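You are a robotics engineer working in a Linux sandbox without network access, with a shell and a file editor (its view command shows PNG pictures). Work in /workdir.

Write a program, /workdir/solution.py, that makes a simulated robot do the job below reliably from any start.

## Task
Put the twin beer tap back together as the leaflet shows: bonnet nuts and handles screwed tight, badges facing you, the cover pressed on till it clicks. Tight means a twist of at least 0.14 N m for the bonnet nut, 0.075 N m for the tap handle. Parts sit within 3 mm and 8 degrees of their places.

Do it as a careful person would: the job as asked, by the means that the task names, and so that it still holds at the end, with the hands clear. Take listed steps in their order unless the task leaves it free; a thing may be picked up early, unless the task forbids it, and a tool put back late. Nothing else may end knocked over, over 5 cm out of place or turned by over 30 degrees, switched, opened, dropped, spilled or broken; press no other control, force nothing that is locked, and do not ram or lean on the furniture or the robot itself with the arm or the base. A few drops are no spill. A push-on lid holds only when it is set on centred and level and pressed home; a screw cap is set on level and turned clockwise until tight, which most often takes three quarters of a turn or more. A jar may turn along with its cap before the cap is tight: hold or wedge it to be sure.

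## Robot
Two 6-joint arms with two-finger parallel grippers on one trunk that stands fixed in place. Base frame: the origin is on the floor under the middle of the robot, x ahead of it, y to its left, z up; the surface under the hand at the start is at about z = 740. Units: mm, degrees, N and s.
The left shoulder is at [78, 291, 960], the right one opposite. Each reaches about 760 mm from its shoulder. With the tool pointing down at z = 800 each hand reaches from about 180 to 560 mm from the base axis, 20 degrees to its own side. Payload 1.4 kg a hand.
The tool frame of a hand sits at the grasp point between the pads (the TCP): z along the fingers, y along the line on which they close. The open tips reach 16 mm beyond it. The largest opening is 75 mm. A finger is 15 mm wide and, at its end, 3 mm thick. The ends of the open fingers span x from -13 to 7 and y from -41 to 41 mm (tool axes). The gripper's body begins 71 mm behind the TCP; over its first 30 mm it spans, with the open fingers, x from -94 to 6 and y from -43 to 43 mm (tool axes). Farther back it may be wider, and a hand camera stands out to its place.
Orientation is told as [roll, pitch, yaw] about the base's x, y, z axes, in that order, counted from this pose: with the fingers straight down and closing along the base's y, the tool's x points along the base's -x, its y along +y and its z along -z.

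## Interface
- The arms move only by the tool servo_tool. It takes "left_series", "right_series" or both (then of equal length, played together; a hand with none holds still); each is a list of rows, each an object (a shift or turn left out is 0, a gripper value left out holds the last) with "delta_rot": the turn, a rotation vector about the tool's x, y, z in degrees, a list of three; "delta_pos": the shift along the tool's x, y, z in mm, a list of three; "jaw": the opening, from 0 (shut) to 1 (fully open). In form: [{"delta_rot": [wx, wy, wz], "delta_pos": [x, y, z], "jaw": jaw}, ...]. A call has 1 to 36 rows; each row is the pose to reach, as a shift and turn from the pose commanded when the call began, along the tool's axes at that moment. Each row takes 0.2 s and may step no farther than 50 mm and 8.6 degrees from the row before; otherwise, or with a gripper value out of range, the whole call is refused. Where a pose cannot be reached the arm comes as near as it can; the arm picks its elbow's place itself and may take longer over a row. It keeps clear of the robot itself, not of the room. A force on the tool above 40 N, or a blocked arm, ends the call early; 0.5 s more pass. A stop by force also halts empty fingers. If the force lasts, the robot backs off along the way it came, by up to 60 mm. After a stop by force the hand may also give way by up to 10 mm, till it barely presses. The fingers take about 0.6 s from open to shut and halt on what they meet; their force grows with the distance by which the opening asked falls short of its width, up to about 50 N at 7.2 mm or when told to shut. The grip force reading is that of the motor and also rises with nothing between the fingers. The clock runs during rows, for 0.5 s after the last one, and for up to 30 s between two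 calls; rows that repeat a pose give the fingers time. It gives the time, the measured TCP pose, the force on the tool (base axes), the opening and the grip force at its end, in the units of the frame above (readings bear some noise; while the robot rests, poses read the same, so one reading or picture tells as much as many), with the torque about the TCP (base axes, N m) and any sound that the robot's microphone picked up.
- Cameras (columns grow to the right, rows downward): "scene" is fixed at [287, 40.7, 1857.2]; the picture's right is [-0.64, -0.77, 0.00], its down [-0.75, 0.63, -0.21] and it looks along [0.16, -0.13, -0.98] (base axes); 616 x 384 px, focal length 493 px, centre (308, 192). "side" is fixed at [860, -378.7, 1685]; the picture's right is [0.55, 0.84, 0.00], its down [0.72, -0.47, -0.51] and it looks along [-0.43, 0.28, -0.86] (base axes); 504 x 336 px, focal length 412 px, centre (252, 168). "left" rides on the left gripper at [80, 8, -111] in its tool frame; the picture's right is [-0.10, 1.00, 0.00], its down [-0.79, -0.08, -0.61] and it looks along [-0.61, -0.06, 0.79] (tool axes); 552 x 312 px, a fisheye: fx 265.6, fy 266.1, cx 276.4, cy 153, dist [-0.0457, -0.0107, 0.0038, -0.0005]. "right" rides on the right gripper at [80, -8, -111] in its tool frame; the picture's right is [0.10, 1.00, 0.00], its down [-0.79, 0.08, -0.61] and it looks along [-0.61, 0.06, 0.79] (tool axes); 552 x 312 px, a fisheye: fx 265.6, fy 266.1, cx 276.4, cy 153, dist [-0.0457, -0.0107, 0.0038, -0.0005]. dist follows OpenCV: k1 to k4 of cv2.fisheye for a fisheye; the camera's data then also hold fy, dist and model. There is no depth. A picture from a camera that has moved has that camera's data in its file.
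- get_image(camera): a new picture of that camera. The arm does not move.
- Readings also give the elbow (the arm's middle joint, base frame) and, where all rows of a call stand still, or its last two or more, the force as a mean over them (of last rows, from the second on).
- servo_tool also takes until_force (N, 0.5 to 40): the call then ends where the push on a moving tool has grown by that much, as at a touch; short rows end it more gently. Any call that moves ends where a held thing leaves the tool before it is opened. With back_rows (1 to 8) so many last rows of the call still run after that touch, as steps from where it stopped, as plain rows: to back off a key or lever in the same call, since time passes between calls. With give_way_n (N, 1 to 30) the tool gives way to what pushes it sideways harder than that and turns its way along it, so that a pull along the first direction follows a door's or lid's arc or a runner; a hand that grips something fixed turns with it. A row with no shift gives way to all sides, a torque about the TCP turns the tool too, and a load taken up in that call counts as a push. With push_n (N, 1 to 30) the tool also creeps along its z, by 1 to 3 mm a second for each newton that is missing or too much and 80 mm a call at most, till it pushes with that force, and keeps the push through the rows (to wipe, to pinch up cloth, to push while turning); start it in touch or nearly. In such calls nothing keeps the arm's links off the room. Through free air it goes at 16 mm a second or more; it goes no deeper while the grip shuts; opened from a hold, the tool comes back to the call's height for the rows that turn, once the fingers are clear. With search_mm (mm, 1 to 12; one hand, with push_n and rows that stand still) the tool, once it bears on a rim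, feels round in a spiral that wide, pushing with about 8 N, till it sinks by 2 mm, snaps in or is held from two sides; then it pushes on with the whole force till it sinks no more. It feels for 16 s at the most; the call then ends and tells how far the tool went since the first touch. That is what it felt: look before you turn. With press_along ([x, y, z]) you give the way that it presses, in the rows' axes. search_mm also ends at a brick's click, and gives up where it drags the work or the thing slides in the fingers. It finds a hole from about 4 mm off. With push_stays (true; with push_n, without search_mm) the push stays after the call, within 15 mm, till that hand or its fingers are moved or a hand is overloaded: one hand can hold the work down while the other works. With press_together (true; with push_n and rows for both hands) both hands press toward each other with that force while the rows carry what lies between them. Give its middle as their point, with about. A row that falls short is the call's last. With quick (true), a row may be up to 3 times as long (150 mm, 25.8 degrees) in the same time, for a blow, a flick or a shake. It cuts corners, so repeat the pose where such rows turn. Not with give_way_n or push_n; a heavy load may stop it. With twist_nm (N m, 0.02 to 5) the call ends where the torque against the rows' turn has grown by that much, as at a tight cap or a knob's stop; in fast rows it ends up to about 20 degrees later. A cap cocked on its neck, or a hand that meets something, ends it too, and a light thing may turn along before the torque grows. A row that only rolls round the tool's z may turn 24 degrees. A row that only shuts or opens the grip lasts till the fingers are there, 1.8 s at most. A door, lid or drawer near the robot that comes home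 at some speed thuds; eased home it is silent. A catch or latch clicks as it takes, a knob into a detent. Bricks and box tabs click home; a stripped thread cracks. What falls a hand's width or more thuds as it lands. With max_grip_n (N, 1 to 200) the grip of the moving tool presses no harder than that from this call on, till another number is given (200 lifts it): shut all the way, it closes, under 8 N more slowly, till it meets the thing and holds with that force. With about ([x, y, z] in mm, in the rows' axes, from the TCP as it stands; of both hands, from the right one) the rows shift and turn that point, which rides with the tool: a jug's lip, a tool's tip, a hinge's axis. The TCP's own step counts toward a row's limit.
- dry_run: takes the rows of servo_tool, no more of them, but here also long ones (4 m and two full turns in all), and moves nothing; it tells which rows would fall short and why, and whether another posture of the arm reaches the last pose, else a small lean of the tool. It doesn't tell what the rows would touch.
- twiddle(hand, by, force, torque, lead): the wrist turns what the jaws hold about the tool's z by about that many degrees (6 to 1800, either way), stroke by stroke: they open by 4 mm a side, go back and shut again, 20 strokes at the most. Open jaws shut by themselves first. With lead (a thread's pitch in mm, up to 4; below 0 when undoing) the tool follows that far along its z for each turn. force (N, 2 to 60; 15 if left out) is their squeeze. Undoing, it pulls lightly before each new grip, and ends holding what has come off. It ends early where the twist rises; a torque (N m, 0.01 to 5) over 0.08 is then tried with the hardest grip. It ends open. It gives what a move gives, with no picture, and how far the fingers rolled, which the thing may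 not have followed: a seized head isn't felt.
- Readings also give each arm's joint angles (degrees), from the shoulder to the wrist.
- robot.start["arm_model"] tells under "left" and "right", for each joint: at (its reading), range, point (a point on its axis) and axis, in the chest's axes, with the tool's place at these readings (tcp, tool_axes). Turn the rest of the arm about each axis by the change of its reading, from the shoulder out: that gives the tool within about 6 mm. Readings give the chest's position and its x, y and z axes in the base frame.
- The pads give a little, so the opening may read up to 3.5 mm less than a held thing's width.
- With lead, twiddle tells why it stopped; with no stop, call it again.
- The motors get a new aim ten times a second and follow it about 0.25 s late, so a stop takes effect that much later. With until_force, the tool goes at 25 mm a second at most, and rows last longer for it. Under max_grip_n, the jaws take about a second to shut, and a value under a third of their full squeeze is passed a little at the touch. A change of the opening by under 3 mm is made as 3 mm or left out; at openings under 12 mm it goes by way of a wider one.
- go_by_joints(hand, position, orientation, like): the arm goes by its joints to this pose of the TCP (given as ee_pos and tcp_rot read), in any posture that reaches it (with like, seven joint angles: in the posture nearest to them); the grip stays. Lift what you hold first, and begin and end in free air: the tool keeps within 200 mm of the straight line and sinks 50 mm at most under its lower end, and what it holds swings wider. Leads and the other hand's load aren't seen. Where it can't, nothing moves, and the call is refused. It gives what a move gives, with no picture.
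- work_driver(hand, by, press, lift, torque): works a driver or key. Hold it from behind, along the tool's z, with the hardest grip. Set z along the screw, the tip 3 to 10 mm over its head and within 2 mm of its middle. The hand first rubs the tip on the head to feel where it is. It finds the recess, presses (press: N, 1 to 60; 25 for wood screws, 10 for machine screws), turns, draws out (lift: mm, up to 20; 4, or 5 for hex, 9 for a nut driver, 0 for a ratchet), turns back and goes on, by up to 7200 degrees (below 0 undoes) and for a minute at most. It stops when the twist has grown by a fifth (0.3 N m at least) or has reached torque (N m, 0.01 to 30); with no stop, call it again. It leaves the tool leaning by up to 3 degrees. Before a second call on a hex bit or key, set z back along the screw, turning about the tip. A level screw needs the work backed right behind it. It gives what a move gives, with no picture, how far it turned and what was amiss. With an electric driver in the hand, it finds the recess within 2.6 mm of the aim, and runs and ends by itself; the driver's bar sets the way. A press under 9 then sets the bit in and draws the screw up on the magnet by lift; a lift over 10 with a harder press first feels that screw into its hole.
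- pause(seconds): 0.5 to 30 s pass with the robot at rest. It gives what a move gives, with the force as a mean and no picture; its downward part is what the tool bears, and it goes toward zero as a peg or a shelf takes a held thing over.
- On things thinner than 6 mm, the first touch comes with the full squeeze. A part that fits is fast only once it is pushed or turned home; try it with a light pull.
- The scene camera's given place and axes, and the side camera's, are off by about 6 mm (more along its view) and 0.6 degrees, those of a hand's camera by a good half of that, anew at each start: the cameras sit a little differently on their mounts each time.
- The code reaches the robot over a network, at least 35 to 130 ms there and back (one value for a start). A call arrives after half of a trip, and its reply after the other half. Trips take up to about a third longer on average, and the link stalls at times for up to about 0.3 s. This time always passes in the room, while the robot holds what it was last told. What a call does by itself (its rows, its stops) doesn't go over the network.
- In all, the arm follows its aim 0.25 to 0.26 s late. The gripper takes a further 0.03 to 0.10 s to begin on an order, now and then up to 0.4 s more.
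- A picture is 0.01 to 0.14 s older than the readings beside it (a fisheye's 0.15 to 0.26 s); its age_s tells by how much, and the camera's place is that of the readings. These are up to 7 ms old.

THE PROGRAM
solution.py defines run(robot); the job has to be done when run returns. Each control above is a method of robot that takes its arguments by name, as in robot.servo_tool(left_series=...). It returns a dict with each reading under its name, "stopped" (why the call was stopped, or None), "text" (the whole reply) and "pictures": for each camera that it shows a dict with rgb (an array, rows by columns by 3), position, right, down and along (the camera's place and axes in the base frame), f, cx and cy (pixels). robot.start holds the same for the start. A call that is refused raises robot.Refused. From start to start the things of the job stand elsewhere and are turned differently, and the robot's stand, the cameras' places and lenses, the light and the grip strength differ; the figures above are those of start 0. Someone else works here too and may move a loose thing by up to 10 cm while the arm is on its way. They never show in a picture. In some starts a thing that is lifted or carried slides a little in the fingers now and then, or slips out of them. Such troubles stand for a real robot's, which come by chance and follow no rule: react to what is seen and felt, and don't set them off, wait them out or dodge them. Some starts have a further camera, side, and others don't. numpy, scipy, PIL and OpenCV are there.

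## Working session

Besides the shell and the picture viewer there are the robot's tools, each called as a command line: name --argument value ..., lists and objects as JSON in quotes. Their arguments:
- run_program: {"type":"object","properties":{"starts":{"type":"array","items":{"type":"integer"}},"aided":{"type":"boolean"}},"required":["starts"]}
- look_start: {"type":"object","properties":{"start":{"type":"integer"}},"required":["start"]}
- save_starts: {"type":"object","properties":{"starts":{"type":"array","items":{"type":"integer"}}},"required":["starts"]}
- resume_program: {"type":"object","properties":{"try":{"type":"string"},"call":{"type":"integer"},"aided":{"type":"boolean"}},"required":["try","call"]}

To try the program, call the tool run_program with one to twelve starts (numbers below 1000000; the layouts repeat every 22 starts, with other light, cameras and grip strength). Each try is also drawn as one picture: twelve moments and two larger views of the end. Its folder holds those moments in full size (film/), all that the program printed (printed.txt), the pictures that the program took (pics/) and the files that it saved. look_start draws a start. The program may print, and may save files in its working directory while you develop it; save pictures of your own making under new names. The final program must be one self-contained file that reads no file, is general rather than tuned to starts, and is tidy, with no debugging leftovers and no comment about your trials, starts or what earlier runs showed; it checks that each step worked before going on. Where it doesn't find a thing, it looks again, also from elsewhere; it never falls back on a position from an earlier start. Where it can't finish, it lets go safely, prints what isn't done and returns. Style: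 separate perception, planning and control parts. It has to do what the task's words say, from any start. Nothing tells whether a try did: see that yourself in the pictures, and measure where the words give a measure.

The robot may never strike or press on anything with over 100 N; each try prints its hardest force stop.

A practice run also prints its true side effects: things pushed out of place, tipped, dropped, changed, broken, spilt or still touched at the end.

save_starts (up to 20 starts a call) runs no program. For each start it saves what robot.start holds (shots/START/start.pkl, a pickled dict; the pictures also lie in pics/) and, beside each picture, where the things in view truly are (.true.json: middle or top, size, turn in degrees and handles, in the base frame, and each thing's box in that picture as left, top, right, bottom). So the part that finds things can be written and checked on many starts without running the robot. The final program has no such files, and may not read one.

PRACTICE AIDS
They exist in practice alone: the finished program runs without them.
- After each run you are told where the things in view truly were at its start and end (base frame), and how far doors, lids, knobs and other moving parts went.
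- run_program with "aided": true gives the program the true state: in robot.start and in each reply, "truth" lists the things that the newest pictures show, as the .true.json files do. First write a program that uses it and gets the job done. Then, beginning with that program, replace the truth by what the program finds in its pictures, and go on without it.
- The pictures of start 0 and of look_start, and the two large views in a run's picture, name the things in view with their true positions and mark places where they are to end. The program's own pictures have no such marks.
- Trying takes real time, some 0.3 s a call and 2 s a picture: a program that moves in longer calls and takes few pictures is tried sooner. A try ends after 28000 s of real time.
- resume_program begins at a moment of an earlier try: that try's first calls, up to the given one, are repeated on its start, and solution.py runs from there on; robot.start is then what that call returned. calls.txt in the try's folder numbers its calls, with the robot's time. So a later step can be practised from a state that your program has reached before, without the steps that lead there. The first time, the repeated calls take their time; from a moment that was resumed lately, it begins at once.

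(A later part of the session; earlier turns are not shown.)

```bash
cd /workdir; cat src/c_fit.py src/d_survey.py
```

```text
# ----------------------------------------------------------------------------
# Perception: pictures, and fitting the edges of a model to them
# ----------------------------------------------------------------------------

ANY = (-9.0, 9.0)
COLOURS = {"mat": ((-0.2, 0.11), (-0.15, 0.15), ANY), "wood": ((0.36, 0.66), (-0.42, -0.08), ANY),
           "brass": ((0.3, 0.7), (-1.0, -0.3), ANY), "grey": ((0.12, 0.4), (-0.12, 0.3), ANY),
           "paper": ((0.12, 0.4), (-0.15, 0.25), (0.25, 9.0)), "red": ((0.7, 9.0), (-0.3, 0.4), ANY),
           "black": ((0.09, 0.4), (-0.1, 0.35), (-9.0, 0.0)), "white": ((0.1, 0.38), (-0.1, 0.3), (0.1, 9.0)),
           "yellow": ((0.3, 0.75), (-9.0, -0.55), ANY), "blue": ((-9.0, 0.15), (0.3, 9.0), ANY)}


def look_up(image, uv):
    """Values of an image at pixel positions of any shape; zero outside it."""
    flat = np.ascontiguousarray(uv, np.float32).reshape(-1, 2)
    rows = np.resize(flat, (-(-len(flat) // 256) or 1, 256, 2)) if len(flat) else np.zeros((1, 256, 2), np.float32)
    found = cv2.remap(image, rows, None, cv2.INTER_LINEAR, borderMode=cv2.BORDER_CONSTANT)
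    return found.reshape((-1,) + image.shape[2:])[:len(flat)].reshape(uv.shape[:-1] + image.shape[2:])


class Picture:
    """A picture with its lens and the best known pose of its camera."""

    def __init__(self, name, data):
        self.rgb = np.asarray(data["rgb"])[..., :3]
        self.data = {k: v for k, v in data.items() if k != "rgb"}  # DBG
        self.focal = np.array([data["f"], data.get("fy", data["f"])], float)
        self.middle = np.array([data["cx"], data["cy"]], float)
        self.dist = list(data["dist"]) if data.get("model") == "fisheye" else None
        left, _, right = np.linalg.svd(np.array([data["right"], data["down"], data["along"]], float).T)
        self.camera = Pose(data["position"], left @ right)
        self.given, self.name = self.camera, name
        self.joints = self.tool = self.width = None
        self.free = np.zeros(self.rgb.shape[:2], np.float32)
        self.free[2:-2, 2:-2] = 1
        if self.dist:
            v, u = np.mgrid[:self.rgb.shape[0], :self.rgb.shape[1]]
            self.free[np.hypot(u - self.middle[0], v - self.middle[1]) > self.focal[0]] = 0
        self.inside = self.free.copy()
        red, green, blue = cv2.split(self.smoothed())
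        light = (red + green + blue) / 3
        level = cv2.GaussianBlur(light, (0, 0), 4)[..., None] + 20
        layers = np.dstack([0.7 * light, 1.6 * (red - green), 1.2 * (blue - green)])
        self.slope_u = cv2.Sobel(layers, cv2.CV_32F, 1, 0) / (8 * level)
        self.slope_v = cv2.Sobel(layers, cv2.CV_32F, 0, 1) / (8 * level)

    def smoothed(self):
        return cv2.GaussianBlur(self.rgb.astype(np.float32), (0, 0), 0.7)

    @cached_property
    def tones(self):
        """Redness, blueness and lightness of each pixel, in logarithms, measured against the green mat."""
        logs = np.log(self.smoothed() + 8)
        tones = np.dstack([logs[..., 0] - logs[..., 1], logs[..., 2] - logs[..., 1], logs.mean(2)])
        samples = tones[::3, ::3].reshape(-1, 3)
        green = samples[(samples[:, 0] < -0.07) & (samples[:, 1] < -0.06) & (samples[:, 2] > 3.3)]
        return tones - (np.median(green, 0) if len(green) > 200 else np.float32([-0.19, -0.19, 4.3]))

    def colour(self, name):
        """How much each pixel looks like this material, from 0 to 1."""
        likeness = 1.0
        for tone, (low, high), soft in zip(cv2.split(self.tones), COLOURS[name], (0.08, 0.08, 0.2)):
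            likeness = likeness * np.clip(np.minimum(tone - low, high - tone) / soft + 0.5, 0, 1)
        return likeness

    def _bend(self, t):
        k, t2 = self.dist, t * t
        return 1 + t2 * (k[0] + t2 * (k[1] + t2 * (k[2] + t2 * k[3])))

    def lens(self, points):
        """Pixels of points given in the camera's frame."""
        if self.dist:
            off = np.hypot(points[..., 0], points[..., 1]) + 1e-9
            t = np.minimum(np.arctan2(off, points[..., 2]), 1.6)
            scale = t * self._bend(t) / off
        else:
            scale = 1 / np.maximum(points[..., 2], 1.0)
        return self.middle + self.focal * points[..., :2] * scale[..., None]

    def pixels(self, points):
        return self.lens(self.camera.inv(points))

    def rays(self, uv):
        flat = (np.asarray(uv, float) - self.middle) / self.focal
        depth = np.ones(flat.shape[:-1])
        if self.dist:
            t = off = np.minimum(np.linalg.norm(flat, axis=-1), 1.3) + 1e-9
            for _ in range(8):
                t = off / self._bend(t)
            depth = off / np.tan(t)
        return unit(np.concatenate([flat, depth[..., None]], -1)) @ self.camera.R.T

    def at_height(self, uv, z):
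        rays = self.rays(uv)
        return self.camera.p + rays * ((z - self.camera.p[2]) / np.minimum(rays[..., 2], -0.02))[..., None]

    def scale_at(self, point):
        """Pixels per millimetre at a point."""
        return self.focal[0] / norm(point - self.camera.p)

    def cover(self, points, margin, mask=None):
        """Marks the outline round these points as hidden."""
        mask, seen = self.free if mask is None else mask, self.camera.inv(points)
        seen = seen[seen[:, 2] > 0]
        if len(seen):
            hull = cv2.convexHull(np.clip(self.lens(seen), -2000, 3000).round().astype(np.int32))
            cv2.fillConvexPoly(mask, hull, 0)
            cv2.polylines(mask, [hull], True, 0, 2 * margin + 1)

    def cover_balls(self, balls):
        for ball, uv in zip(balls, self.pixels(balls[:, :3])):
            if (ball[:3] - self.camera.p) @ self.camera.axis > ball[3] and np.abs(uv).max() < 3000:
                cv2.circle(self.free, tuple(uv.round().astype(int)), round((ball[3] + 18) * self.scale_at(ball[:3])), 0, -1)

    @lru_cache(maxsize=4)
    def directed_edges(self):
        strengths = []
        for nu, nv, _ in circle(16)[:8].astype(np.float32):
            across, along = self.slope_u * nu + self.slope_v * nv, self.slope_v * nu - self.slope_u * nv
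            strength = np.sqrt(np.einsum("ijk,ijk->ij", across, across)) - np.sqrt(np.einsum("ijk,ijk->ij", along, along))
            strengths.append(np.clip(strength, 0, 0.06))
        return strengths

    @lru_cache(maxsize=16)
    def edge_maps(self, blur):
        """For each of eight directions, how much more edge there is near each pixel than farther round it."""
        return np.array([(cv2.GaussianBlur(strength, (0, 0), blur) - cv2.blur(strength, (25, 25))) * self.free
                         for strength in self.directed_edges()])

    def edge_strength(self, uv, normals):
        """How clearly the picture has an edge at these pixels that runs across these normals."""
        du, dv = look_up(self.slope_u, uv), look_up(self.slope_v, uv)
        nu, nv = normals[..., :1].astype(np.float32), normals[..., 1:].astype(np.float32)
        across, along = du * nu + dv * nv, dv * nu - du * nv
        return np.maximum(np.sqrt((across * across).sum(-1)) - 0.7 * np.sqrt((along * along).sum(-1)), 0)


class Outline:
    """Edge points of one thing in one picture, linearised about the thing's pose in the camera's frame."""

    def __init__(self, picture, points, tangents, pose, weight=1.0, masked=True):
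        self.picture, self.pose = picture, pose
        seen = pose(points)
        uv = picture.lens(seen)
        keep = look_up(picture.free if masked else picture.inside, uv) > 0.9
        seen, self.uv = seen[keep], uv[keep]
        slope = np.stack([picture.lens(seen + 0.01 * axis) - self.uv for axis in np.eye(3)], -1) / 0.01
        along = np.einsum("nij,nj->ni", slope, tangents[keep] @ pose.R.T)
        self.normals = unit(along[:, ::-1] * [1, -1])
        self.jacobian = np.concatenate([slope, np.radians(np.cross((seen - pose.p)[:, None], slope))], 2)
        self.weight = np.minimum(np.linalg.norm(along, axis=1) / 1.2, 1.0) * weight

    def profiles(self, reach, step):
        offsets = np.arange(-reach, reach + 1e-6, step)
        uv = self.uv[:, None] + offsets[None, :, None] * self.normals[:, None]
        return offsets, self.picture.edge_strength(uv, self.normals[:, None])

    def edges_near(self, reach):
        """Offsets along the normals, and how likely an edge lies at each (zero except at peaks)."""
        offsets, strength = self.profiles(reach, 0.5)
        before, here, after = strength[:, :-2], strength[:, 1:-1], strength[:, 2:]
        peak = (here > before) & (here >= after)
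        fine = 0.25 * (after - before) / np.maximum(2 * here - before - after, 1e-6)
        return offsets[1:-1] + np.where(peak, fine, 0), np.where(peak, here ** 2 / (here ** 2 + 0.04 ** 2), 0)


def twist_between(a, b):
    spin = b.R @ a.R.T
    return np.r_[b.p - a.p, np.degrees([spin[2, 1] - spin[1, 2], spin[0, 2] - spin[2, 0], spin[1, 0] - spin[0, 1]]) / 2]


def linearised(poses_of, outlines_of, x):
    """The outlines at state x, and how the pixels of each move as x changes."""
    poses = poses_of(x)
    outlines = outlines_of(x, poses)
    nudged = [poses_of(x + 1e-3 * axis) for axis in np.eye(len(x))]
    return outlines, [o.jacobian @ np.array([twist_between(poses[i], n[i]) for n in nudged]).T * 1e3
                      for i, o in enumerate(outlines)]


def edge_doubt(poses_of, outlines_of, mean, covariance):
    """By how many pixels the edges may be off; None if too few are in view."""
    J = np.concatenate(linearised(poses_of, outlines_of, mean)[1]).reshape(-1, len(mean))
    return float(np.sqrt(((J @ covariance) * J).sum(1).mean())) if len(J) > 40 else None


def search_edges(poses_of, outlines_of, mean, covariance, effort=1.0):
    """A state near which model edges lie on picture edges, found by random tries that narrow down."""
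    random, root = np.random.default_rng(0), np.linalg.cholesky(covariance)
    x, best = np.array(mean, float), np.zeros((1, len(mean)))
    for blur, shrink, count in ((3.5, 1.1, 6000), (2.5, 0.4, 3000), (1.8, 0.2, 2000), (1.2, 0.08, 2000)):
        outlines, slopes = linearised(poses_of, outlines_of, x)
        count = round(count * effort)
        tries = best[random.integers(len(best), size=count)] + shrink * random.standard_normal((count, len(x)))
        steps, scores = (mean - x + tries @ root.T).astype(np.float32), -0.004 * (tries ** 2).sum(1)
        thin = slice(None, None, sum(len(o.uv) for o in outlines) // 700 + 1)
        for o, J in zip(outlines, slopes):
            if len(o.uv):
                direction = np.round(np.arctan2(o.normals[thin, 1], o.normals[thin, 0]) * 8 / np.pi).astype(int) % 8
                u, v = (np.clip(steps @ J[thin, k].T.astype(np.float32) + np.float32(o.uv[thin, k] + 0.5), 0,
                                o.picture.free.shape[1 - k] - 1).astype(np.int32) for k in (0, 1))
                scores += o.picture.edge_maps(blur)[direction, v, u] @ o.weight[thin]
        best = tries[np.argsort(-scores)[:8]]
        x = mean + root @ best[0]
    return x


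def fit_edges(poses_of, outlines_of, mean, information, spreads, start=None):
    """Finds the state at which model edges lie on picture edges, under a Gaussian prior.

    poses_of(x) gives each thing's pose in its camera's frame and outlines_of(x, poses) their Outlines.
    The spreads (pixels) narrow from round to round.
    Returns the state, its information matrix and, for each outline, (its weight on edges, its whole weight).
    """
    x = np.array(mean if start is None else start, float)
    posterior, support = information, []
    for spread in spreads:
        outlines, slopes = linearised(poses_of, outlines_of, x)
        J = np.concatenate([np.einsum("ni,nij->nj", o.normals, slope) for o, slope in zip(outlines, slopes)])
        weight = np.concatenate([o.weight for o in outlines])
        if len(J) < 8:
            return x, information, [(0.0, 0.0)] * len(outlines)
        offsets, likely = (np.concatenate(part) for part in zip(*(o.edges_near(2.5 * spread + 1) for o in outlines)))
        step = np.zeros(len(x))
        for _ in range(6):
            share = likely * np.exp(-0.5 * ((offsets - (J @ step)[:, None]) / spread) ** 2)
            total = share.sum(1)
            found = total / (total + 0.15)
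            pull = found * weight / spread ** 2 / 3
            posterior = information + J.T @ (J * pull[:, None])
            target = (share * offsets).sum(1) / (total + 1e-9)
            step = np.linalg.solve(posterior, J.T @ (pull * target) + information @ (mean - x))
        x = x + step
        ends = np.cumsum([len(o.uv) for o in outlines])[:-1]
        support = [(float(a @ b), float(b.sum())) for a, b in zip(np.split(found, ends), np.split(weight, ends))]
    return x, posterior, support


def information_of(*deviations):
    return np.diag(1.0 / np.concatenate([np.atleast_1d(d) for d in deviations]).astype(float) ** 2)


def nudged_pose(pose, x):
    """The pose shifted by x[:3] and turned about its own origin by x[3:6]."""
    return Pose(pose.p + x[:3], rotation(x[3:6]) @ pose.R)


# ----------------------------------------------------------------------------
# Perception: the fixed things, and how far the arms' readings are off
# ----------------------------------------------------------------------------

def grid(xs, ys, z):
    return [(x, y, z) for x in xs for y in ys]


TAP_LOOK = [("brass", 1.0, grid((-8, 0, 8), (-8, 0, 8), BOSS_TOP)),
            ("grey", 1.0, grid((-12, 12), (-95, -70, -40, 40, 70, 95), 78) + grid((-45,), (-100, -35, 0, 35, 100), 6)),
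            ("grey", 1.0, grid((-35, -55, -76, -95, -115), (-TAP_Y, TAP_Y), 72)),
            ("grey", -1.0, grid((-100, -130), (-120, -20, 20, 120), 30) + grid((-30, 30), (-140, 140), 30))]
BOARD_LOOK = [("wood", 2.0, grid((-65, -30, 10, 65), (-105, -50, 0, 50, 105), BOARD_TOP)),
              ("wood", -1.0, grid((-87, 87), (-100, -35, 35, 100), 5) + grid((-60, 0, 60), (-127, 127), 5)),
              ("mat", 1.0, grid((-87, 87), (-100, -35, 35, 100), 5) + grid((-60, 0, 60), (-127, 127), 5))]
LEAFLET_LOOK = [("paper", 2.0, [(x, y, 1.73 * x) for x in (6, 40, 90, 140) for y in (-198, -100, 0, 100, 198)]),
                ("mat", 1.0, grid((-14,), (-190, -100, 0, 100, 190), 0)),
                ("paper", -1.0, [(x, y, 1.73 * x) for x in (10, 50, 100) for y in (-226, 226)])]


def place_on_table(pictures, look, yaws, allowed=lambda places: True):
    """The (x, y, yaw) at which a pattern of colours best matches the pictures, and the match from -1 to 1."""
    layers = [[(2 * cv2.GaussianBlur(picture.colour(colour), (0, 0), 1.0) - 1) * picture.free
               for colour, _, _ in look] for picture in pictures]

    def match(tries):
        c, s = np.cos(np.radians(tries[:, 2:])), np.sin(np.radians(tries[:, 2:]))
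        total = 0.0
        for k, (_, weight, points) in enumerate(look):
            x, y, z = np.array(points, float).T
            world = np.stack([tries[:, :1] + c * x - s * y, tries[:, 1:2] + s * x + c * y, 0 * c + z + TABLE], -1)
< truncated lines 281-388 >
...rained(self, side, scale):
        """Allows for the arm's having bent under a load, or having sprung back if the scale is 1."""
        self._fade(side, 0.0, scale * np.array(self.ARM[6:12]))

    def _offsets(self, joints, error):
        offsets = error[:6] + error[6:12]
        offsets[3] += (self.SAG + error[20]) * math.sin(math.radians(joints[1:4].sum()))
        return offsets

    @staticmethod
    def _base(side, error):
        return Pose(error[15:18]).turned(rx(error[18]) @ ry(error[19]), shoulder(side))

    def tool(self, side, joints, x=None):
        """The true pose of a tool whose joints read like this."""
        error = self.state(side, x)
        return self._base(side, error) @ forward(joints + self._offsets(joints, error), side) @ Pose(error[12:15])

    def joints_for(self, side, pose):
        """What the joints read when the tool truly has this pose; None if the arm is too short."""
        error = self.state(side)
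        joints = inverse(self._base(side, error).inv @ pose @ Pose(-error[12:15]), side)
        return None if joints is None else joints - self._offsets(joints - self._offsets(joints, error), error)

    def camera(self, picture, x=None):
        if picture.name in SIDES:
            return self.tool(picture.name, picture.joints, x) @ self.mounts[picture.name]
        return nudged_pose(picture.given, self.state(picture.name, x))

    def place(self, picture):
        picture.camera = self.camera(picture)
        if picture.name in SIDES:
            picture.tool = picture.camera @ self.mounts[picture.name].inv

    def solids(self):
        found = [solid for name in self.known for solid in self.shapes[name].at(self.pose(name))]
        return found + [solid for solids in self.furniture.values() for solid in solids]

    def ground(self, points):
        """The height of the table, a board or the tap's plate under these points."""
        heights = np.full(points.shape[:-1], TABLE)
        for name in (name for name in self.known if not name.endswith("lever")):
            corners, local = self.shapes[name].hulls[0], self.pose(name).inv(points)
            over = ((local > corners[0]) & (local < corners[-1]))[..., :2].all(-1)
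            heights[over] = TABLE + corners[-1, 2]
        return heights

    def find_walls(self, pictures):
        """Takes whatever lies beyond the mat's left and right edges for walls."""
        tap, reaches = self.pose("tap"), np.arange(300.0, 1100, 10)
        for s in (1, -1):
            points = tap(np.array(grid(np.arange(-330.0, 200, 25), s * reaches, 0)).reshape(-1, len(reaches), 3))
            seen, green = (votes.sum(0) for votes in self._mat_votes(pictures, points))
            bare = (seen > 4) & (green < 0.3 * seen)
            edges = reaches[:-3][bare[:-3] & bare[1:-2] & bare[3:]]
            dbg("wall", s, edges[:1])  # DBG
            if len(edges):
                wall = Box((-900, s * (edges[0] - 20), 0), (900, s * (edges[0] + 500), 2000), None)
                self.furniture["wall %d" % s] = moved_solids(wall.solids, tap)

    def find_bare_mat(self, pictures):
        """Notes the points near the robot round which the pictures show the mat."""
        xs, ys = np.arange(180.0, 600, 15), np.arange(-600.0, 600, 15)
        points = np.array(grid(xs, ys, TABLE)).reshape(len(xs), len(ys), 3)
        seen, green = self._mat_votes(pictures, points)
        self.bare = points[cv2.blur(np.float32(green > 0.5 * seen), (7, 7)) > 0.75]

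    @staticmethod
    def _mat_votes(pictures, points):
        """In how many pictures each point is in view, and in how many it has the mat's colour."""
        seen = green = 0
        for picture in pictures:
            uv = picture.pixels(points)
            seen, green = seen + look_up(picture.free, uv), green + look_up(picture.free * picture.colour("mat"), uv)
        return seen, green

    def find_tap(self, pictures):
        """Looks for the tap and the leaflet by their colours; tells whether the tap was found."""
        tap, match = place_on_table(pictures, TAP_LOOK, np.arange(-90, 91, 10))
        dbg("tap", tap, match)  # DBG
        if match > 0.4:
            self.reset("tap", tap, [15, 15, 3])
        return match > 0.4

    def find_leaflet(self, pictures):
        """Looks for the leaflet behind the tap; if it does not show, room is left for one."""
        tap, yaw = self.pose("tap"), self.state("tap")[2]
        place, match = place_on_table(pictures, LEAFLET_LOOK, yaw + np.arange(-30, 31, 10),
                                      lambda places: np.abs(tap.inv(places)[:, :2] - [200, 0]).max(1) < 180)
        edges = LEAFLET_FACE.edges(np.array([-500.0, 0, 500]))
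        fitted, _, support = fit_edges(
            lambda x: [picture.camera.inv @ on_table(*x) for picture in pictures],
            lambda _, poses: [Outline(picture, *edges, seen) for picture, seen in zip(pictures, poses)],
            place, information_of([10, 10, 3]), (4, 3, 2, 1.5, 1))
        dbg("leaflet", place, match, fitted, share_of(support))  # DBG
        self.leaflet = (on_table(*fitted) if match > 0.3 else tap @ Pose(120 * EX))(LEAFLET)
        self.furniture["leaflet"] = [hull_planes(self.leaflet)]

    def find_others(self, pictures):
        """Looks for the boards, the leaflet and the walls."""
        tap, yaw = self.pose("tap"), self.state("tap")[2]
        self.known = ["tap"]
        for side in SIDES:
            board, match = place_on_table(pictures, BOARD_LOOK, yaw + np.arange(-50, 51, 10),
                                          lambda places: tap.inv(places)[:, 1] * sign_of(side) > 100)
            dbg(side, "board", board, match)  # DBG
            if match > 0.4:
                self.reset(side + " board", board, [6, 6, 2.5])
        self.find_leaflet([picture for picture in pictures if picture.name not in SIDES])
        self.find_walls(pictures)
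        self.find_bare_mat(pictures)

    def reset(self, name, state, deviations):
        slot = self.SLOTS[name]
        self.x[slot], self.covariance[slot], self.covariance[:, slot] = state, 0, 0
        self.loosen(name, deviations)
        if name not in self.known + ["part", "part size"]:
            self.known.append(name)

    def loosen(self, name, deviations):
        """Allows for a thing having moved by about this much."""
        self.covariance[self.SLOTS[name], self.SLOTS[name]] += np.square(deviations)

    def loosen_grip(self, deviations):
        """Allows for the held part having shifted, and turned about the pads, by about this much."""
        change = np.eye(6)
        change[:3, 3:] = np.cross(np.eye(3), np.radians(self.held.p - PADS)).T
        self.covariance[np.ix_(self.SLOTS["part"], self.SLOTS["part"])] += change @ np.diag(np.square(deviations)) @ change.T

    def follow(self, shape, pose, deviations):
        """Begins to follow a part that lies at about this pose."""
        self.shapes["part"], self.part_pose, self.holder = shape, pose, None
        self.reset("part", 0, deviations)
        self.reset("part size", 0, self.DEVIATIONS["part size"])

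    def mount(self, kind, side):
        """Makes a part one with the tap."""
        seat, lever = seat_of(kind, side), side + " lever"
        if kind is LEVER:
            self.shapes[lever] = kind.shape
            self.reset(lever, 0, [5, 1])
        elif kind is HANDLE:
            self.shapes[lever] = Shape(*LEVER.shape.pieces, Fixed(kind.shape, seat_of(LEVER, side).inv @ seat))
        else:
            self.shapes["tap"] = Shape(*self.shapes["tap"].pieces, Fixed(kind.shape, seat))
        if kind in (NUT, HANDLE):
            self.reset(lever, 0, [0.6, 0.6])

    def _slopes(self, measure):
        base = measure(self.x)
        return base, np.array([measure(self.x + 1e-3 * axis) - base for axis in np.eye(len(self.x))]).T * 1e3

    def hand_over(self, hand):
        """From now on the followed part rides with this hand, or stays where it is if that is None."""
        def relative(x):
            return self.frame(hand, x).inv @ self.pose("part", x)

        pose, change = relative(self.x), np.eye(len(self.x))
        change[self.SLOTS["part"]] = self._slopes(lambda x: twist_between(pose, relative(x)))[1]
        self.covariance = change @ self.covariance @ change.T
        self.part_pose, self.holder, self.x[self.SLOTS["part"]] = pose, hand, 0

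    def observe(self, measure, deviations):
        """Takes in that measure(state) is zero, within these deviations."""
        miss, slopes = self._slopes(lambda x: np.atleast_1d(measure(x)))
        spread = slopes @ self.covariance @ slopes.T + np.diag(np.atleast_1d(deviations) ** 2.0)
        gain = np.linalg.solve(spread, slopes @ self.covariance).T
        self.x, self.covariance = self.x - gain @ miss, self.covariance - gain @ spread @ gain.T

    def _problem(self, pictures, names, others=()):
        """The states that bear on these things in these pictures, and the functions that fit_edges needs."""
        owners = {picture.name for picture in pictures} | set(names) | ({self.holder, "part size"} if "part" in names else set())
        active = np.concatenate([slot for name, slot in self.SLOTS.items() if name in owners])
        fixed = self.solids() + list(others)
        part = self.shapes["part"].at(self.pose("part")) if "part" in names or self.holder else []
        hand = moved_solids(hand_solids(pictures[0].width), self.frame(self.holder)) if self.holder else []
        blockers = {name: Solids(fixed + (hand if name == "part" else part)) for name in names}

        def poses_of(values):
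            x = self.x.copy()
            x[active] = values
            things = [self.pose(name, x) for name in names]
            sizes = [1 + self.state("part size", x)[0] * (name == "part") for name in names]
            return [shrunk(self.camera(picture, x).inv @ thing, size, self.shapes[name].middle)
                    for picture in pictures for name, thing, size in zip(names, things, sizes)]

        def outlines_of(_, poses):
            found = []
            for (picture, name), seen in zip(itertools.product(pictures, names), poses):
                points, tangents = self.shapes[name].edges(seen, np.zeros(3))
                keep = ~blockers[name].hide(self.pose(name)(points), self.pose(name)(seen.inv.p), 1.0)
                found.append(Outline(picture, points[keep], tangents[keep], seen, masked=not (name == "part" and hand)))
            return found

        return active, (poses_of, outlines_of, self.x[active]), self.covariance[np.ix_(active, active)]

    def _update(self, active, values, information):
        before = self.covariance[np.ix_(active, active)]
        gain = np.linalg.solve(before, self.covariance[active]).T
        self.x = self.x + gain @ (values - self.x[active])
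        self.covariance = self.covariance - gain @ (before - np.linalg.inv(information)) @ gain.T
        self.covariance = (self.covariance + self.covariance.T) / 2

    def align(self, pictures):
        """Brings the estimate near the truth by matching the tap in several pictures at once; gives the fit."""
        active, problem, covariance = self._problem(pictures, ["tap"])
        prior = np.linalg.inv(covariance)
        values, information, support = fit_edges(*problem, prior, (3.0, 2.0, 1.5, 1.2), search_edges(*problem, covariance))
        dbg("align", [p.name for p in pictures], np.round(support).tolist(), share_of(support))  # DBG
        if share_of(support) > 0.5:
            self._update(active, values, 0.98 * prior + 0.02 * information)
        return share_of(support)

    def _fit(self, picture, names, others=()):
        """The states that bear on the picture, their best values and information, and each thing's support."""
        active, problem, covariance = self._problem([picture], names, others)
        doubt = edge_doubt(*problem, covariance)
        if doubt is None:
            return None, {}
        start = search_edges(*problem, covariance) if doubt > 3 else None
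        values, information, support = fit_edges(*problem, np.linalg.inv(covariance), (3, 2, 1.4, 1, 0.8), start)
        dbg("improve", picture.name, "doubt %.1f" % doubt, list(names), np.round(support).tolist())  # DBG
        return (active, values, information), dict(zip(names, support))

    def improve(self, picture, names=("tap",), others=()):
        """Fits these things to a picture, in which the solids `others` may hide them; gives each one's fit."""
        if picture.name in SIDES:
            self.moved(picture.name, picture.joints)
        estimate, support = self._fit(picture, names, others)
        fits = {name: found / whole for name, (found, whole) in support.items() if whole > 5}
        good = [name for name in names if fits.get(name, 1) >= 0.4]
        if len(good) < len(names):
            return {**fits, **(self.improve(picture, good, others) if good else {})}
        if estimate:
            self._update(*estimate)
            self.place(picture)
        return fits

    def refind(self, guesses, pictures, others):
        """Follows the part anew from that (pose, deviations) guess which comes to fit the pictures best; gives the fit."""
        before, outcomes = (self.x, self.covariance), []
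        for rank, (pose, deviations) in enumerate(guesses):
            self.x, self.covariance = (values.copy() for values in before)
            self.follow(self.shapes["part"], pose, deviations)
            fits = [self.improve(picture, ["part"], others).get("part") for picture in pictures]
            fit = np.mean([fit for fit in fits if fit is not None] or [0.0])
            outcomes.append((fit - 0.03 * rank, self.x, self.covariance, self.part_pose))
        dbg("refind", [round(float(o[0]), 2) for o in outcomes])  # DBG
        fit, self.x, self.covariance, self.part_pose = max(outcomes, key=first)
        return fit

    def check_hold(self, picture, fresh):
        """Fits the held part to a picture, and gives the fit.

        Every picture shows it alike, so one counts only if the grip is fresh or the part has clearly slid.
        """
        firm, support = self._fit(picture, ["part"])
        found, whole = support.get("part", (0.0, 1.0))
        for scale in (1, 3) if found < 0.45 * whole else (1,):
            kept = self.covariance.copy()
            self.loosen_grip(np.multiply(self.SLIDE, scale))
            loose, support = self._fit(picture, ["part"])
            found_loose, whole_loose = support.get("part", (0.0, 1.0))
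            dbg("slide?", scale, found, whole, found_loose, whole_loose, loose and loose[1][-7:-1] - self.state("part"))  # DBG
            if found_loose > 1.1 * found + 3 and found_loose > 0.47 * whole_loose:
                dbg("SLID")  # DBG
                self._update(*loose)
                return found_loose / whole_loose
            self.covariance = kept
        if fresh and found > 0.4 * whole:
            self._update(*firm)
        return found / (whole + 1e-6)
```

```bash
cd /workdir; sed -n 28,142p src/d_survey.py
```

```text
    def match(tries):
        c, s = np.cos(np.radians(tries[:, 2:])), np.sin(np.radians(tries[:, 2:]))
        total = 0.0
        for k, (_, weight, points) in enumerate(look):
            x, y, z = np.array(points, float).T
            world = np.stack([tries[:, :1] + c * x - s * y, tries[:, 1:2] + s * x + c * y, 0 * c + z + TABLE], -1)
            pixels = [picture.pixels(world) for picture in pictures]
            votes = sum(look_up(layer[k], uv) for layer, uv in zip(layers, pixels))
            seen = sum(look_up(picture.free, uv) for picture, uv in zip(pictures, pixels))
            total = total + weight * (votes / np.maximum(seen, 1)).mean(1)
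        return np.where(allowed(tries * [1, 1, 0]), total / sum(abs(weight) for _, weight, _ in look), -1)

    places = np.array(grid(np.arange(150.0, 950, 16), np.arange(-800.0, 800, 16), 0))
    places = places[allowed(places) & (places[:, 0] > 0)]
    tries = np.concatenate([places + [0, 0, yaw] for yaw in yaws])
    scores = np.concatenate([match(part) for part in np.array_split(tries, len(yaws))])
    random = np.random.default_rng(0)
    for spread in (8, 4, 2):
        best = tries[np.argsort(-scores)[:20]]
        tries = np.concatenate([best, best.repeat(40, 0) + random.normal(0, spread, (800, 3)) * [1, 1, 0.6]])
        scores = match(tries)
    return tries[np.argmax(scores)], float(scores.max())


def find_mount(shots, given):
    """The pose of a hand's camera in the frame of its fingers, from (picture, opening) pairs."""
    outlines = [finger_outline(width) for _, width in shots]
    shifts = np.array([(x, y, z) for x in np.arange(-10.0, 11) for y in np.arange(-8.0, 9) for z in np.arange(-12.0, 13, 2)])
    scores = 0
    for (picture, _), (points, tangents) in zip(shots, outlines):
        outline = Outline(picture, points, tangents, given.inv, masked=False)
        strength = cv2.GaussianBlur(np.minimum(outline.profiles(60, 1.0)[1], 0.06), (5, 1), 1.2)
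        across = np.einsum("ni,nij->jn", outline.normals, outline.jacobian[..., :3])
        index = np.clip(-shifts @ given.R @ across + 60.5, 0, 120).astype(int)
        scores = scores + strength[np.arange(len(strength)), index].sum(1)
    x, _, support = fit_edges(
        lambda x: [nudged_pose(given, x).inv] * len(shots),
        lambda x, poses: [Outline(shot[0], *edges, pose, masked=False)
                          for shot, edges, pose in zip(shots, outlines, poses)],
        np.zeros(6), information_of([3.5] * 3, [0.25] * 3), (2.5, 2, 1.5, 1, 0.8),
        start=np.r_[shifts[np.argmax(scores)], 0, 0, 0])
    return nudged_pose(given, x), share_of(support)


def share_of(support):
    return sum(found for found, _ in support) / (sum(whole for _, whole in support) + 1e-6)


def shrunk(seen, size, middle):
    """The pose, in a camera's frame, at which a model looks like a thing that is `size` times as large."""
    return seen.shifted(seen(middle) * (1 / size - 1))


def slots(sizes):
    ends = np.cumsum(list(sizes.values()))
    return {name: np.arange(end - size, end) for (name, size), end in zip(sizes.items(), ends)}


class Survey:
    """One estimate, improved by every picture, of where things are and how the arms' readings err.

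    An arm's errors are six lasting joint offsets, six that fade as the joint moves, a shift of the fingers,
    a shift and tilt of its base, and the sag of its wrist. A lever in the tap may tilt about its ball.
    One part at a time is followed, lying or in a hand.
    """

    ARM = [1.2, 1.2, 1.2, 1.8, 1.8, 2.5, 0.2, 0.15, 0.15, 0.25, 0.25, 0.25, 2, 1, 2, 8, 5, 3, 0.5, 0.8, 0.5]
    CAMERA, THING = [6, 6, 9, 0.6, 0.6, 0.6], [25, 25, 4]
    DEVIATIONS = {"left": ARM, "right": ARM, "scene": CAMERA, "side": CAMERA,
                  "tap": THING, "left board": THING, "right board": THING, "part": [5] * 6, "part size": [0.015],
                  "left lever": [1, 1], "right lever": [1, 1]}
    SLOTS = slots({name: len(deviations) for name, deviations in DEVIATIONS.items()})
    FADING, SAG, SLIDE = 12.0, 0.7, [3.5, 0.3, 3.5, 1, 8, 1]

    def __init__(self):
        self.covariance = np.diag(np.concatenate(list(self.DEVIATIONS.values())) ** 2)
        self.x = np.zeros(len(self.covariance))
        self.shapes = {"tap": TAP, "left board": BOARDS["left"], "right board": BOARDS["right"]}
        self.mounts, self.joints, self.known, self.furniture = {}, {}, [], {}
        self.leaflet, self.bare, self.part_pose, self.holder = None, None, Pose(), None

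    def state(self, name, x=None):
        return (self.x if x is None else x)[self.SLOTS[name]]

    def pose(self, name, x=None):
        state = self.state(name, x)
        if name == "part":
            return self.frame(self.holder, x) @ nudged_pose(self.part_pose, state)
        if name.endswith("lever"):
            seat = seat_of(LEVER, name.split()[0])
            return self.pose("tap", x) @ seat.turned(ry(state[0]) @ rx(state[1]), seat(BALL))
        return on_table(*state)

    def frame(self, hand, x=None):
        return self.tool(hand, self.joints[hand], x) if hand else Pose()

    @property
    def held(self):
        """The pose of the followed part in the tool that holds it."""
        return nudged_pose(self.part_pose, self.state("part"))

    def _fade(self, side, shares, deviations):
        kept, play = np.ones(len(self.x)), self.SLOTS[side][6:12]
        kept[play] = shares
        self.x *= kept
        self.covariance *= np.outer(kept, kept)
        self.covariance[play, play] += np.square(deviations) * (1 - kept[play] ** 2)

    def moved(self, side, joints):
        """Lets the passing part of the joint offsets fade with the way that each joint has gone."""
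        self._fade(side, np.exp(-np.abs(joints - self.joints.get(side, joints)) / self.FADING), self.ARM[6:12])
        self.joints[side] = joints

    def strained(self, side, scale):
        """Allows for the arm's having bent under a load, or having sprung back if the scale is 1."""
```

```bash
cd /workdir; cat src/e_parts.py src/m_paths.py
```

```text
# ----------------------------------------------------------------------------
# Perception: the loose parts
# ----------------------------------------------------------------------------

class Part:
    """A part, where it is, and how well it matched the pictures there. A guided one can only be lifted straight up."""

    def __init__(self, kind, pose, match=1.0, guided=False):
        self.kind, self.pose, self.match, self.guided, self.still = kind, pose, match, guided, True

    @property
    def middle(self):
        return self.pose((0, 0, self.kind.height / 2))

    @property
    def tilt(self):
        return angle(self.pose.axis, UP)

    def flipped(self):
        return Part(self.kind, self.pose @ Pose((0, 0, self.kind.height), rx(180)), self.match)

    @property
    def surface(self):
        return self.middle + self.kind.points @ self.pose.R.T

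    def propped(self, solids):
        """Whether it rests on something on both sides of its middle."""
        gaps = np.minimum(self.surface[:, 2] - TABLE, solids.distance(self.surface))
        offsets = (self.surface[gaps < max(gaps.min(), 0) + 2] - self.middle) @ unit(self.pose.axis * [1, 1, 0])
        return offsets.min() < 0 < offsets.max()

    def solids(self):
        return self.kind.shape.at(self.pose)

    def hulls(self):
        return [self.pose(hull) for hull in self.kind.shape.hulls]


class Sight:
    """A picture as evidence for parts: +1 where it has their colour, -1 where not, 0 where it cannot tell."""

    def __init__(self, picture, survey, hulls):
        self.picture, self.maps = picture, {}
        self.plain, self.off_plate = picture.free.copy(), np.ones_like(picture.free)
        plate, *tap = (survey.pose(name)(hull) for name in survey.known if not name.endswith("board")
                       for hull in survey.shapes[name].hulls)
        for hull in tap + list(hulls) + [survey.leaflet]:
            picture.cover(hull, 1, self.plain)
        picture.cover(plate, 1, self.off_plate)

    def evidence(self, colour):
        """The evidence, and beside it its weight."""
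        if colour not in self.maps:
            likeness = self.picture.colour(colour)
            weight = self.plain * self.off_plate if colour == "grey" else self.plain
            if colour == "red":
                weight = np.maximum(weight, (likeness > 0.5) * self.picture.free)
            self.maps = {colour: np.dstack([(2 * likeness - 1) * weight, weight]).astype(np.float32)}
        return self.maps[colour]

    def worth(self, point, colour):
        """How much the picture can tell of a part at this point."""
        weight = look_up(self.evidence(colour), self.picture.pixels(point + 12 * circle(8)))[:, 1].mean()
        return weight * min(self.picture.scale_at(point), 1.5)


def frames_along(axes):
    across = unit(np.cross(np.where(np.abs(axes[:, 2:]) < 0.99, UP, EY), axes))
    return np.stack([across, np.cross(axes, across), axes], -1)


def match_poses(kind, sights, middles, axes):
    """How much more, from -1 to 1, the pictures show a part's colour within each pose's outline than round it."""
    frames = frames_along(axes).transpose(0, 2, 1).astype(np.float32)
    points, normals = middles[:, None].astype(np.float32) + kind.points @ frames, kind.normals @ frames
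    sums = np.zeros((2, len(middles), 2))
    for sight in sights:
        picture, evidence = sight.picture, sight.evidence(kind.colour)
        view = unit(picture.camera.p - middles)
        facing = np.einsum("nmi,ni->nm", normals, view.astype(np.float32))
        skyward = 2 * facing * normals[..., 2] > view[:, 2:] + 0.1
        shares = np.maximum(facing, 0) * kind.areas * np.where(kind.looks == MIRROR, np.where(skyward, 1, -0.5), kind.looks)
        shares /= np.maximum(shares, 0).sum(1, keepdims=True) + 1e-6
        seen = look_up(evidence, picture.pixels(points))
        sideways = unit(np.cross(axes, view) + 1e-6)
        ways = circle(12)[:, :2] @ np.stack([sideways, np.cross(view, sideways)], 1)
        along = np.einsum("nki,ni->nk", ways, axes)[..., None]
        ends = np.where(np.abs(along) < 1e-3, 0, np.sign(along)) * axes[:, None] * kind.height / 2
        rim = unit(ways - along * axes[:, None]) * kind.radius + ways * (2 + 1.5 / picture.scale_at(middles[0]))
        halo = look_up(evidence, picture.pixels(middles[:, None] + ends + rim))
        worth = min(picture.scale_at(middles[0]), 1.5)
        sums[0] += worth * np.einsum("nm,nmi->ni", np.maximum(shares, 0), seen)
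        sums[1] += worth * (np.einsum("nm,nmi->ni", np.maximum(-shares, 0), seen) + halo.mean(1))
    inside, outside = sums[..., 0] / (sums[..., 1] + 0.1)
    return (inside - outside) / 2


def rest_poses(kind, survey, tries):
    """The middles and axes of a part set down as in each (x, y, tilt, bearing)."""
    tilt, bearing = np.radians(tries[:, 2:4]).T
    axes = np.stack([np.sin(tilt) * np.cos(bearing), np.sin(tilt) * np.sin(bearing), np.cos(tilt)], 1)
    outline = np.concatenate([circle(8) * kind.radius_at(z) + UP * (z - kind.height / 2)
                              for z in np.linspace(0, kind.height, 2 + int(kind.height // 25))])
    points = tries[:, None, :3] * [1, 1, 0] + outline @ frames_along(axes).transpose(0, 2, 1)
    return np.column_stack([tries[:, :2], (survey.ground(points) - points[..., 2]).max(1)]), axes


def resting_tilts(kind):
    """The tilts at which a part lies still by itself, and the range in which it may lean on something."""
    if kind is HANDLE:
        return [87.0], (70, 104)
    if kind is COVER:
        return [0.0], (8, 35)
    return [0.0, 90.0], (10, 75 if kind.height < 20 else 110)


def guess_poses(kind, sights, survey, near, spread, count=500):
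    """For each way of resting, the part near a point that best matches the pictures; the best one first."""
    sights = sorted(sights, key=lambda sight: -sight.worth(near, kind.colour))[:4]
    random, found = np.random.default_rng(0), []
    still, leaning_range = resting_tilts(kind)
    for low, high in [(tilt, tilt) for tilt in still] + [leaning_range]:
        size = count if high else count // 3
        tries = np.column_stack([near[:2] + random.normal(0, spread, (size, 2)), random.uniform(low, high, size),
                                 random.uniform(0, 360, size)])
        for scale in (1.0, 0.5, 0.25, None):
            middles, axes = rest_poses(kind, survey, tries)
            scores = match_poses(kind, sights, middles, axes)
            order = np.argsort(-scores)
            if scale is None or scores[order[0]] < 0.2:
                break
            best = tries[order[:10]]
            turned = best + [0, 0, 0, 180]
            steps = random.normal(0, scale, (size // 30 * 10, 4)) * [0.4 * spread, 0.4 * spread, 10, 15]
            tries = np.concatenate([best, turned, best.repeat(size // 30, 0) + steps])
            tries[:, 2] = np.clip(tries[:, 2], low, high)
        frame = frames_along(axes[order[:1]])[0]
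        pose = Pose(middles[order[0]] - frame[:, 2] * kind.height / 2, frame)
        found.append(Part(kind, pose, scores[order[0]] - (0.05 if low < high else 0.0)))
    return sorted(found, key=lambda part: -part.match)


def colour_spots(sights, survey, colour, height, limit):
    """Points at this height over the ground where the pictures agree on a colour, with mat or wood round them."""
    xs, ys = np.arange(110.0, 900, 4), np.arange(-780.0, 780, 4)
    points = np.array(grid(xs, ys, 0)).reshape(len(xs), len(ys), 3)
    points[..., 2] = survey.ground(points) + height
    total = backing = weights = 0
    for sight in sights:
        picture = sight.picture
        uv = picture.pixels(points)
        worth = np.minimum(picture.focal[0] / np.linalg.norm(points - picture.camera.p, axis=2), 1.0)
        seen = look_up(sight.evidence(colour), uv)
        total, weights = total + worth * seen[..., 0], weights + worth * seen[..., 1]
        backing = backing + worth * seen[..., 1] * look_up(picture.colour("mat") + picture.colour("wood"), uv)
    agreed = cv2.GaussianBlur(total / (weights + 0.2), (0, 0), 1.0)
    on_table_top = cv2.blur(backing, (21, 21)) > 0.3 * cv2.blur(weights, (21, 21))
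    on_table_top &= Solids(survey.solids() + STAND).distance(points.reshape(-1, 3)).reshape(agreed.shape) > 0
    scores = np.where(on_table_top & (agreed > 0), agreed - 0.5 * cv2.blur(agreed, (15, 15)), 0)
    spots = []
    while len(spots) < limit and scores.max() > 0.1:
        i, j = np.unravel_index(np.argmax(scores), scores.shape)
        spots.append(points[i, j])
        scores[max(i - 5, 0):i + 6, max(j - 5, 0):j + 6] = 0
    return spots


def overlap(a, b):
    """Whether two guesses claim the same place."""
    return min(Solids(a.solids()).distance([b.middle])[0], Solids(b.solids()).distance([a.middle])[0]) < 4


def find_parts(sights, survey, kinds, limit=10):
    """Likely places of parts of these kinds. One that overlaps a better guess is trusted less."""
    guesses = []
    for kind in kinds:
        for spot in colour_spots(sights, survey, kind.colour, 28 if kind is NUT else 8, limit):
            guesses.append(guess_poses(kind, sights, survey, spot, kind.spread, 300)[0])
    parts = []
    for guess in sorted(guesses, key=lambda part: -part.match - 0.001 * (part.kind.height + part.kind.radius)):
        rivals = [part.kind for part in parts if overlap(guess, part)]
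        if guess.match > 0.3 and guess.kind not in rivals:
            guess.match -= 0.1 * bool(rivals)
            parts.append(guess)
    return parts


def fit_part(part, sights, survey):
    """The part moved so that its edges lie on those in the pictures, with a match that also counts the edges."""
    kind, pictures, blockers = part.kind, [sight.picture for sight in sights], Solids(survey.solids())
    middle, lift = Pose(part.middle, part.pose.R), Pose((0, 0, -kind.height / 2))
    still = min(abs(part.tilt - tilt) for tilt in resting_tilts(kind)[0] + [180]) < 0.1

    def pose_at(x):
        return middle.shifted(x[:3]) @ Pose(R=rotation([x[3], x[4], 0])) @ lift

    def poses_of(x):
        return [(picture.camera @ Pose(R=rotation([*x[5 + 2 * k:7 + 2 * k], 0]))).inv @ pose_at(x)
                for k, picture in enumerate(pictures)]

    def outlines_of(x, poses):
        found = []
        for picture, seen in zip(pictures, poses):
            points, tangents = kind.shape.edges(seen, np.zeros(3))
            keep = ~blockers.hide(pose_at(x)(points), picture.camera.p, 1.0)
            found.append(Outline(picture, points[keep], tangents[keep], seen))
        return found

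    turns = [12, 12] if not still else [1, 1] if abs(part.pose.axis[2]) > 0.9 else [1.5, 12]
    prior = information_of([4, 4, 0.4 if still else 3], turns, [0.3, 0.3] * len(pictures))
    problem = poses_of, outlines_of, np.zeros(len(prior))
    x, _, support = fit_edges(*problem, prior, (2.5, 2, 1.4, 1, 0.8), search_edges(*problem, np.linalg.inv(prior), 0.2))
    fitted = Part(kind, pose_at(x))
    colour = match_poses(kind, sights, fitted.middle[None], fitted.pose.axis[None])[0]
    oddness = (0.0 if still else 0.03 if fitted.propped(blockers) else 0.09) + 0.04 * (fitted.tilt > 105)
    fitted.match, fitted.still = (colour + share_of(support)) / 2 - oddness, still
    fitted.detail = (round(float(colour), 2), round(share_of(support), 2))  # DBG
    return fitted


def measure_part(kind, near, sights, survey):
    """The part of this kind near a point that fits close pictures best."""
    guesses = guess_poses(kind, sights, survey, near, kind.spread)
    if kind in (NUT, FRICTION_RING):
        guesses += [guess.flipped() for guess in guesses if guess.tilt > 45 or kind is FRICTION_RING]
    if kind is NUT:
        guesses.append(min(guesses, key=lambda guess: guess.tilt).flipped())
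    fits = [fit_part(guess, sights, survey) for guess in guesses if guess.match > 0.2]
    dbg("measure", kind.name, [(round(f.tilt), round(heading(f.pose.axis)), *f.detail) for f in fits])  # DBG
    return max(fits, key=lambda part: part.match, default=guesses[0])


# ----------------------------------------------------------------------------
# Planning: clearance and paths
# ----------------------------------------------------------------------------

@lru_cache(maxsize=64)
def finger_balls(width):
    """Balls (x, y, z, radius) in the tool frame that stand for the two fingers."""
    balls = []
    for z in (15.3, 11, 6, 0, -7, -15, -25, -36, -48, -60):
        slope, back, thick = (np.interp(-z, -FINGER_LEVELS[:, 0], FINGER_LEVELS[:, k]) for k in (1, 2, 3))
        radius = min(thick / 2, 17.0 - z)
        for x in np.linspace(slope + radius, back - radius, 3 if z > 5 else 4):
            balls += [(x, s * (width / 2 + thick / 2), z, radius) for s in (1, -1)]
    return np.array(balls)


def palm_balls(side):
    palm = [(x, y, -86, 16) for x in (-80, -56, -32, -8) for y in (-31, 0, 31)]
    back = [(x, y, -120, 24) for x in (-75, -44, -13) for y in (-36, 0, 36)]
    camera = [(x, 8 * sign_of(side), z, r) for x, z, r in ((25, -122, 12), (45, -122, 12), (65, -122, 14), (86, -119, 22))]
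    return np.array(palm + back + camera, float)


def link_balls(joints, side):
    """The tool's pose, and balls in the base frame that stand for the forearm and the wrist."""
    tool, (_, elbow, pitch, yaw) = arm_chain(joints, side)
    balls = [np.r_[elbow + share * (pitch - elbow), 42] for share in (0, 0.25, 0.5, 0.75, 1)]
    return tool, np.array(balls + [np.r_[yaw, 45], np.r_[yaw + 0.5 * (yaw - pitch), 42], np.r_[yaw + 35 * tool.axis, 42]])


def upper_arm_balls(joints, side):
    root, elbow = arm_chain(joints, side)[1][:2]
    return np.array([np.r_[root + share * (elbow - root), 40] for share in (0.3, 0.55, 0.8)])


def placed(balls, pose):
    return np.column_stack([pose(balls[:, :3]), balls[:, 3]])


STAND = Box((-400, -440, 0), (160, 440, 865), None).solids + [
    solid for side in SIDES for solid in rod(72, -100, 55, Pose(shoulder(side)), step=None).solids]


class Room:
    """Everything that one hand has to keep clear of."""

    def __init__(self, solids, balls=np.zeros((0, 4))):
        self.solids, self.balls = Solids(list(solids) + STAND), balls

    def gap(self, balls, table=True):
        """The least distance between these balls and anything in the room."""
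        gaps = self.solids.distance(balls[:, :3])
        if table:
            gaps = np.minimum(gaps, balls[:, 2] - TABLE)
        if len(self.balls):
            between = np.linalg.norm(balls[:, None, :3] - self.balls[:, :3], axis=2) - self.balls[:, 3]
            gaps = np.minimum(gaps, between.min(1))
        return float((gaps - balls[:, 3]).min())


JOINT_LEVERS = np.array([8.0, 8.0, 6.0, 5.0, 4.0, 2.5])


def joint_way(a, b):
    return norm((a - b) * JOINT_LEVERS)


def between(a, b, step):
    count = max(1, math.ceil(joint_way(a, b) / step))
    return [a + (b - a) * (k + 1) / count for k in range(count)]


def find_path(start, goal, gap_at, side, margin=22.0):
    """Joint-space corners from start to goal along which gap_at stays roomy; None if there is no such path."""
    ends = [(joints, gap_at(joints)) for joints in (start, goal)]

    def clear(joints):
        need = min([margin] + [gap - 2 + 0.15 * joint_way(joints, end) for end, gap in ends])
        return gap_at(joints) >= need

    nodes, random = [start, goal], np.random.default_rng(0)
    for end in (start, goal):
        pose = forward(end, side)
        inward = unit((shoulder(side) - pose.p) * [1, 1, 0])
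        nodes += [inverse(pose.shifted(UP * up + inward * back), side)
                  for up, back in ((40, 0), (90, 0), (150, 0), (60, 60), (120, 100), (200, 100), (0, 100))]
    nodes += [start + random.uniform() * (goal - start) + random.normal(0, 1, 6) * [12, 20, 15, 20, 10, 10]
              - [0, 15, 0, 0, 0, 0] for _ in range(40)]
    nodes = nodes[:2] + [joints for joints in nodes[2:] if joint_room(joints) > 3 and clear(joints)]
    cost = np.array([[joint_way(a, b) + 30 for b in nodes] for a in nodes])
    checked = set()
    for _ in range(150):
        route, before = [1], dijkstra(cost, indices=0, return_predecessors=True)[1]
        while route[0] > 0:
            route.insert(0, before[route[0]])
        if route[0] < 0:
            return None
        for a, b in zip(route, route[1:]):
            if (a, b) not in checked and not all(map(clear, between(nodes[a], nodes[b], 20))):
                cost[a, b] = cost[b, a] = np.inf
                break
            checked.add((a, b))
        else:
            return [nodes[k] for k in route]
    return None


def view_pose(mount, target, yaw, lean, distance, upward=14.0):
    """The tool pose from which the hand's camera sees a target beyond the fingertips."""
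    sight = mount.R @ [0, -math.sin(math.radians(upward)), math.cos(math.radians(upward))]
    R = leaning(yaw, lean)
    return Pose(target - R @ (mount.p + distance * sight), R)
```

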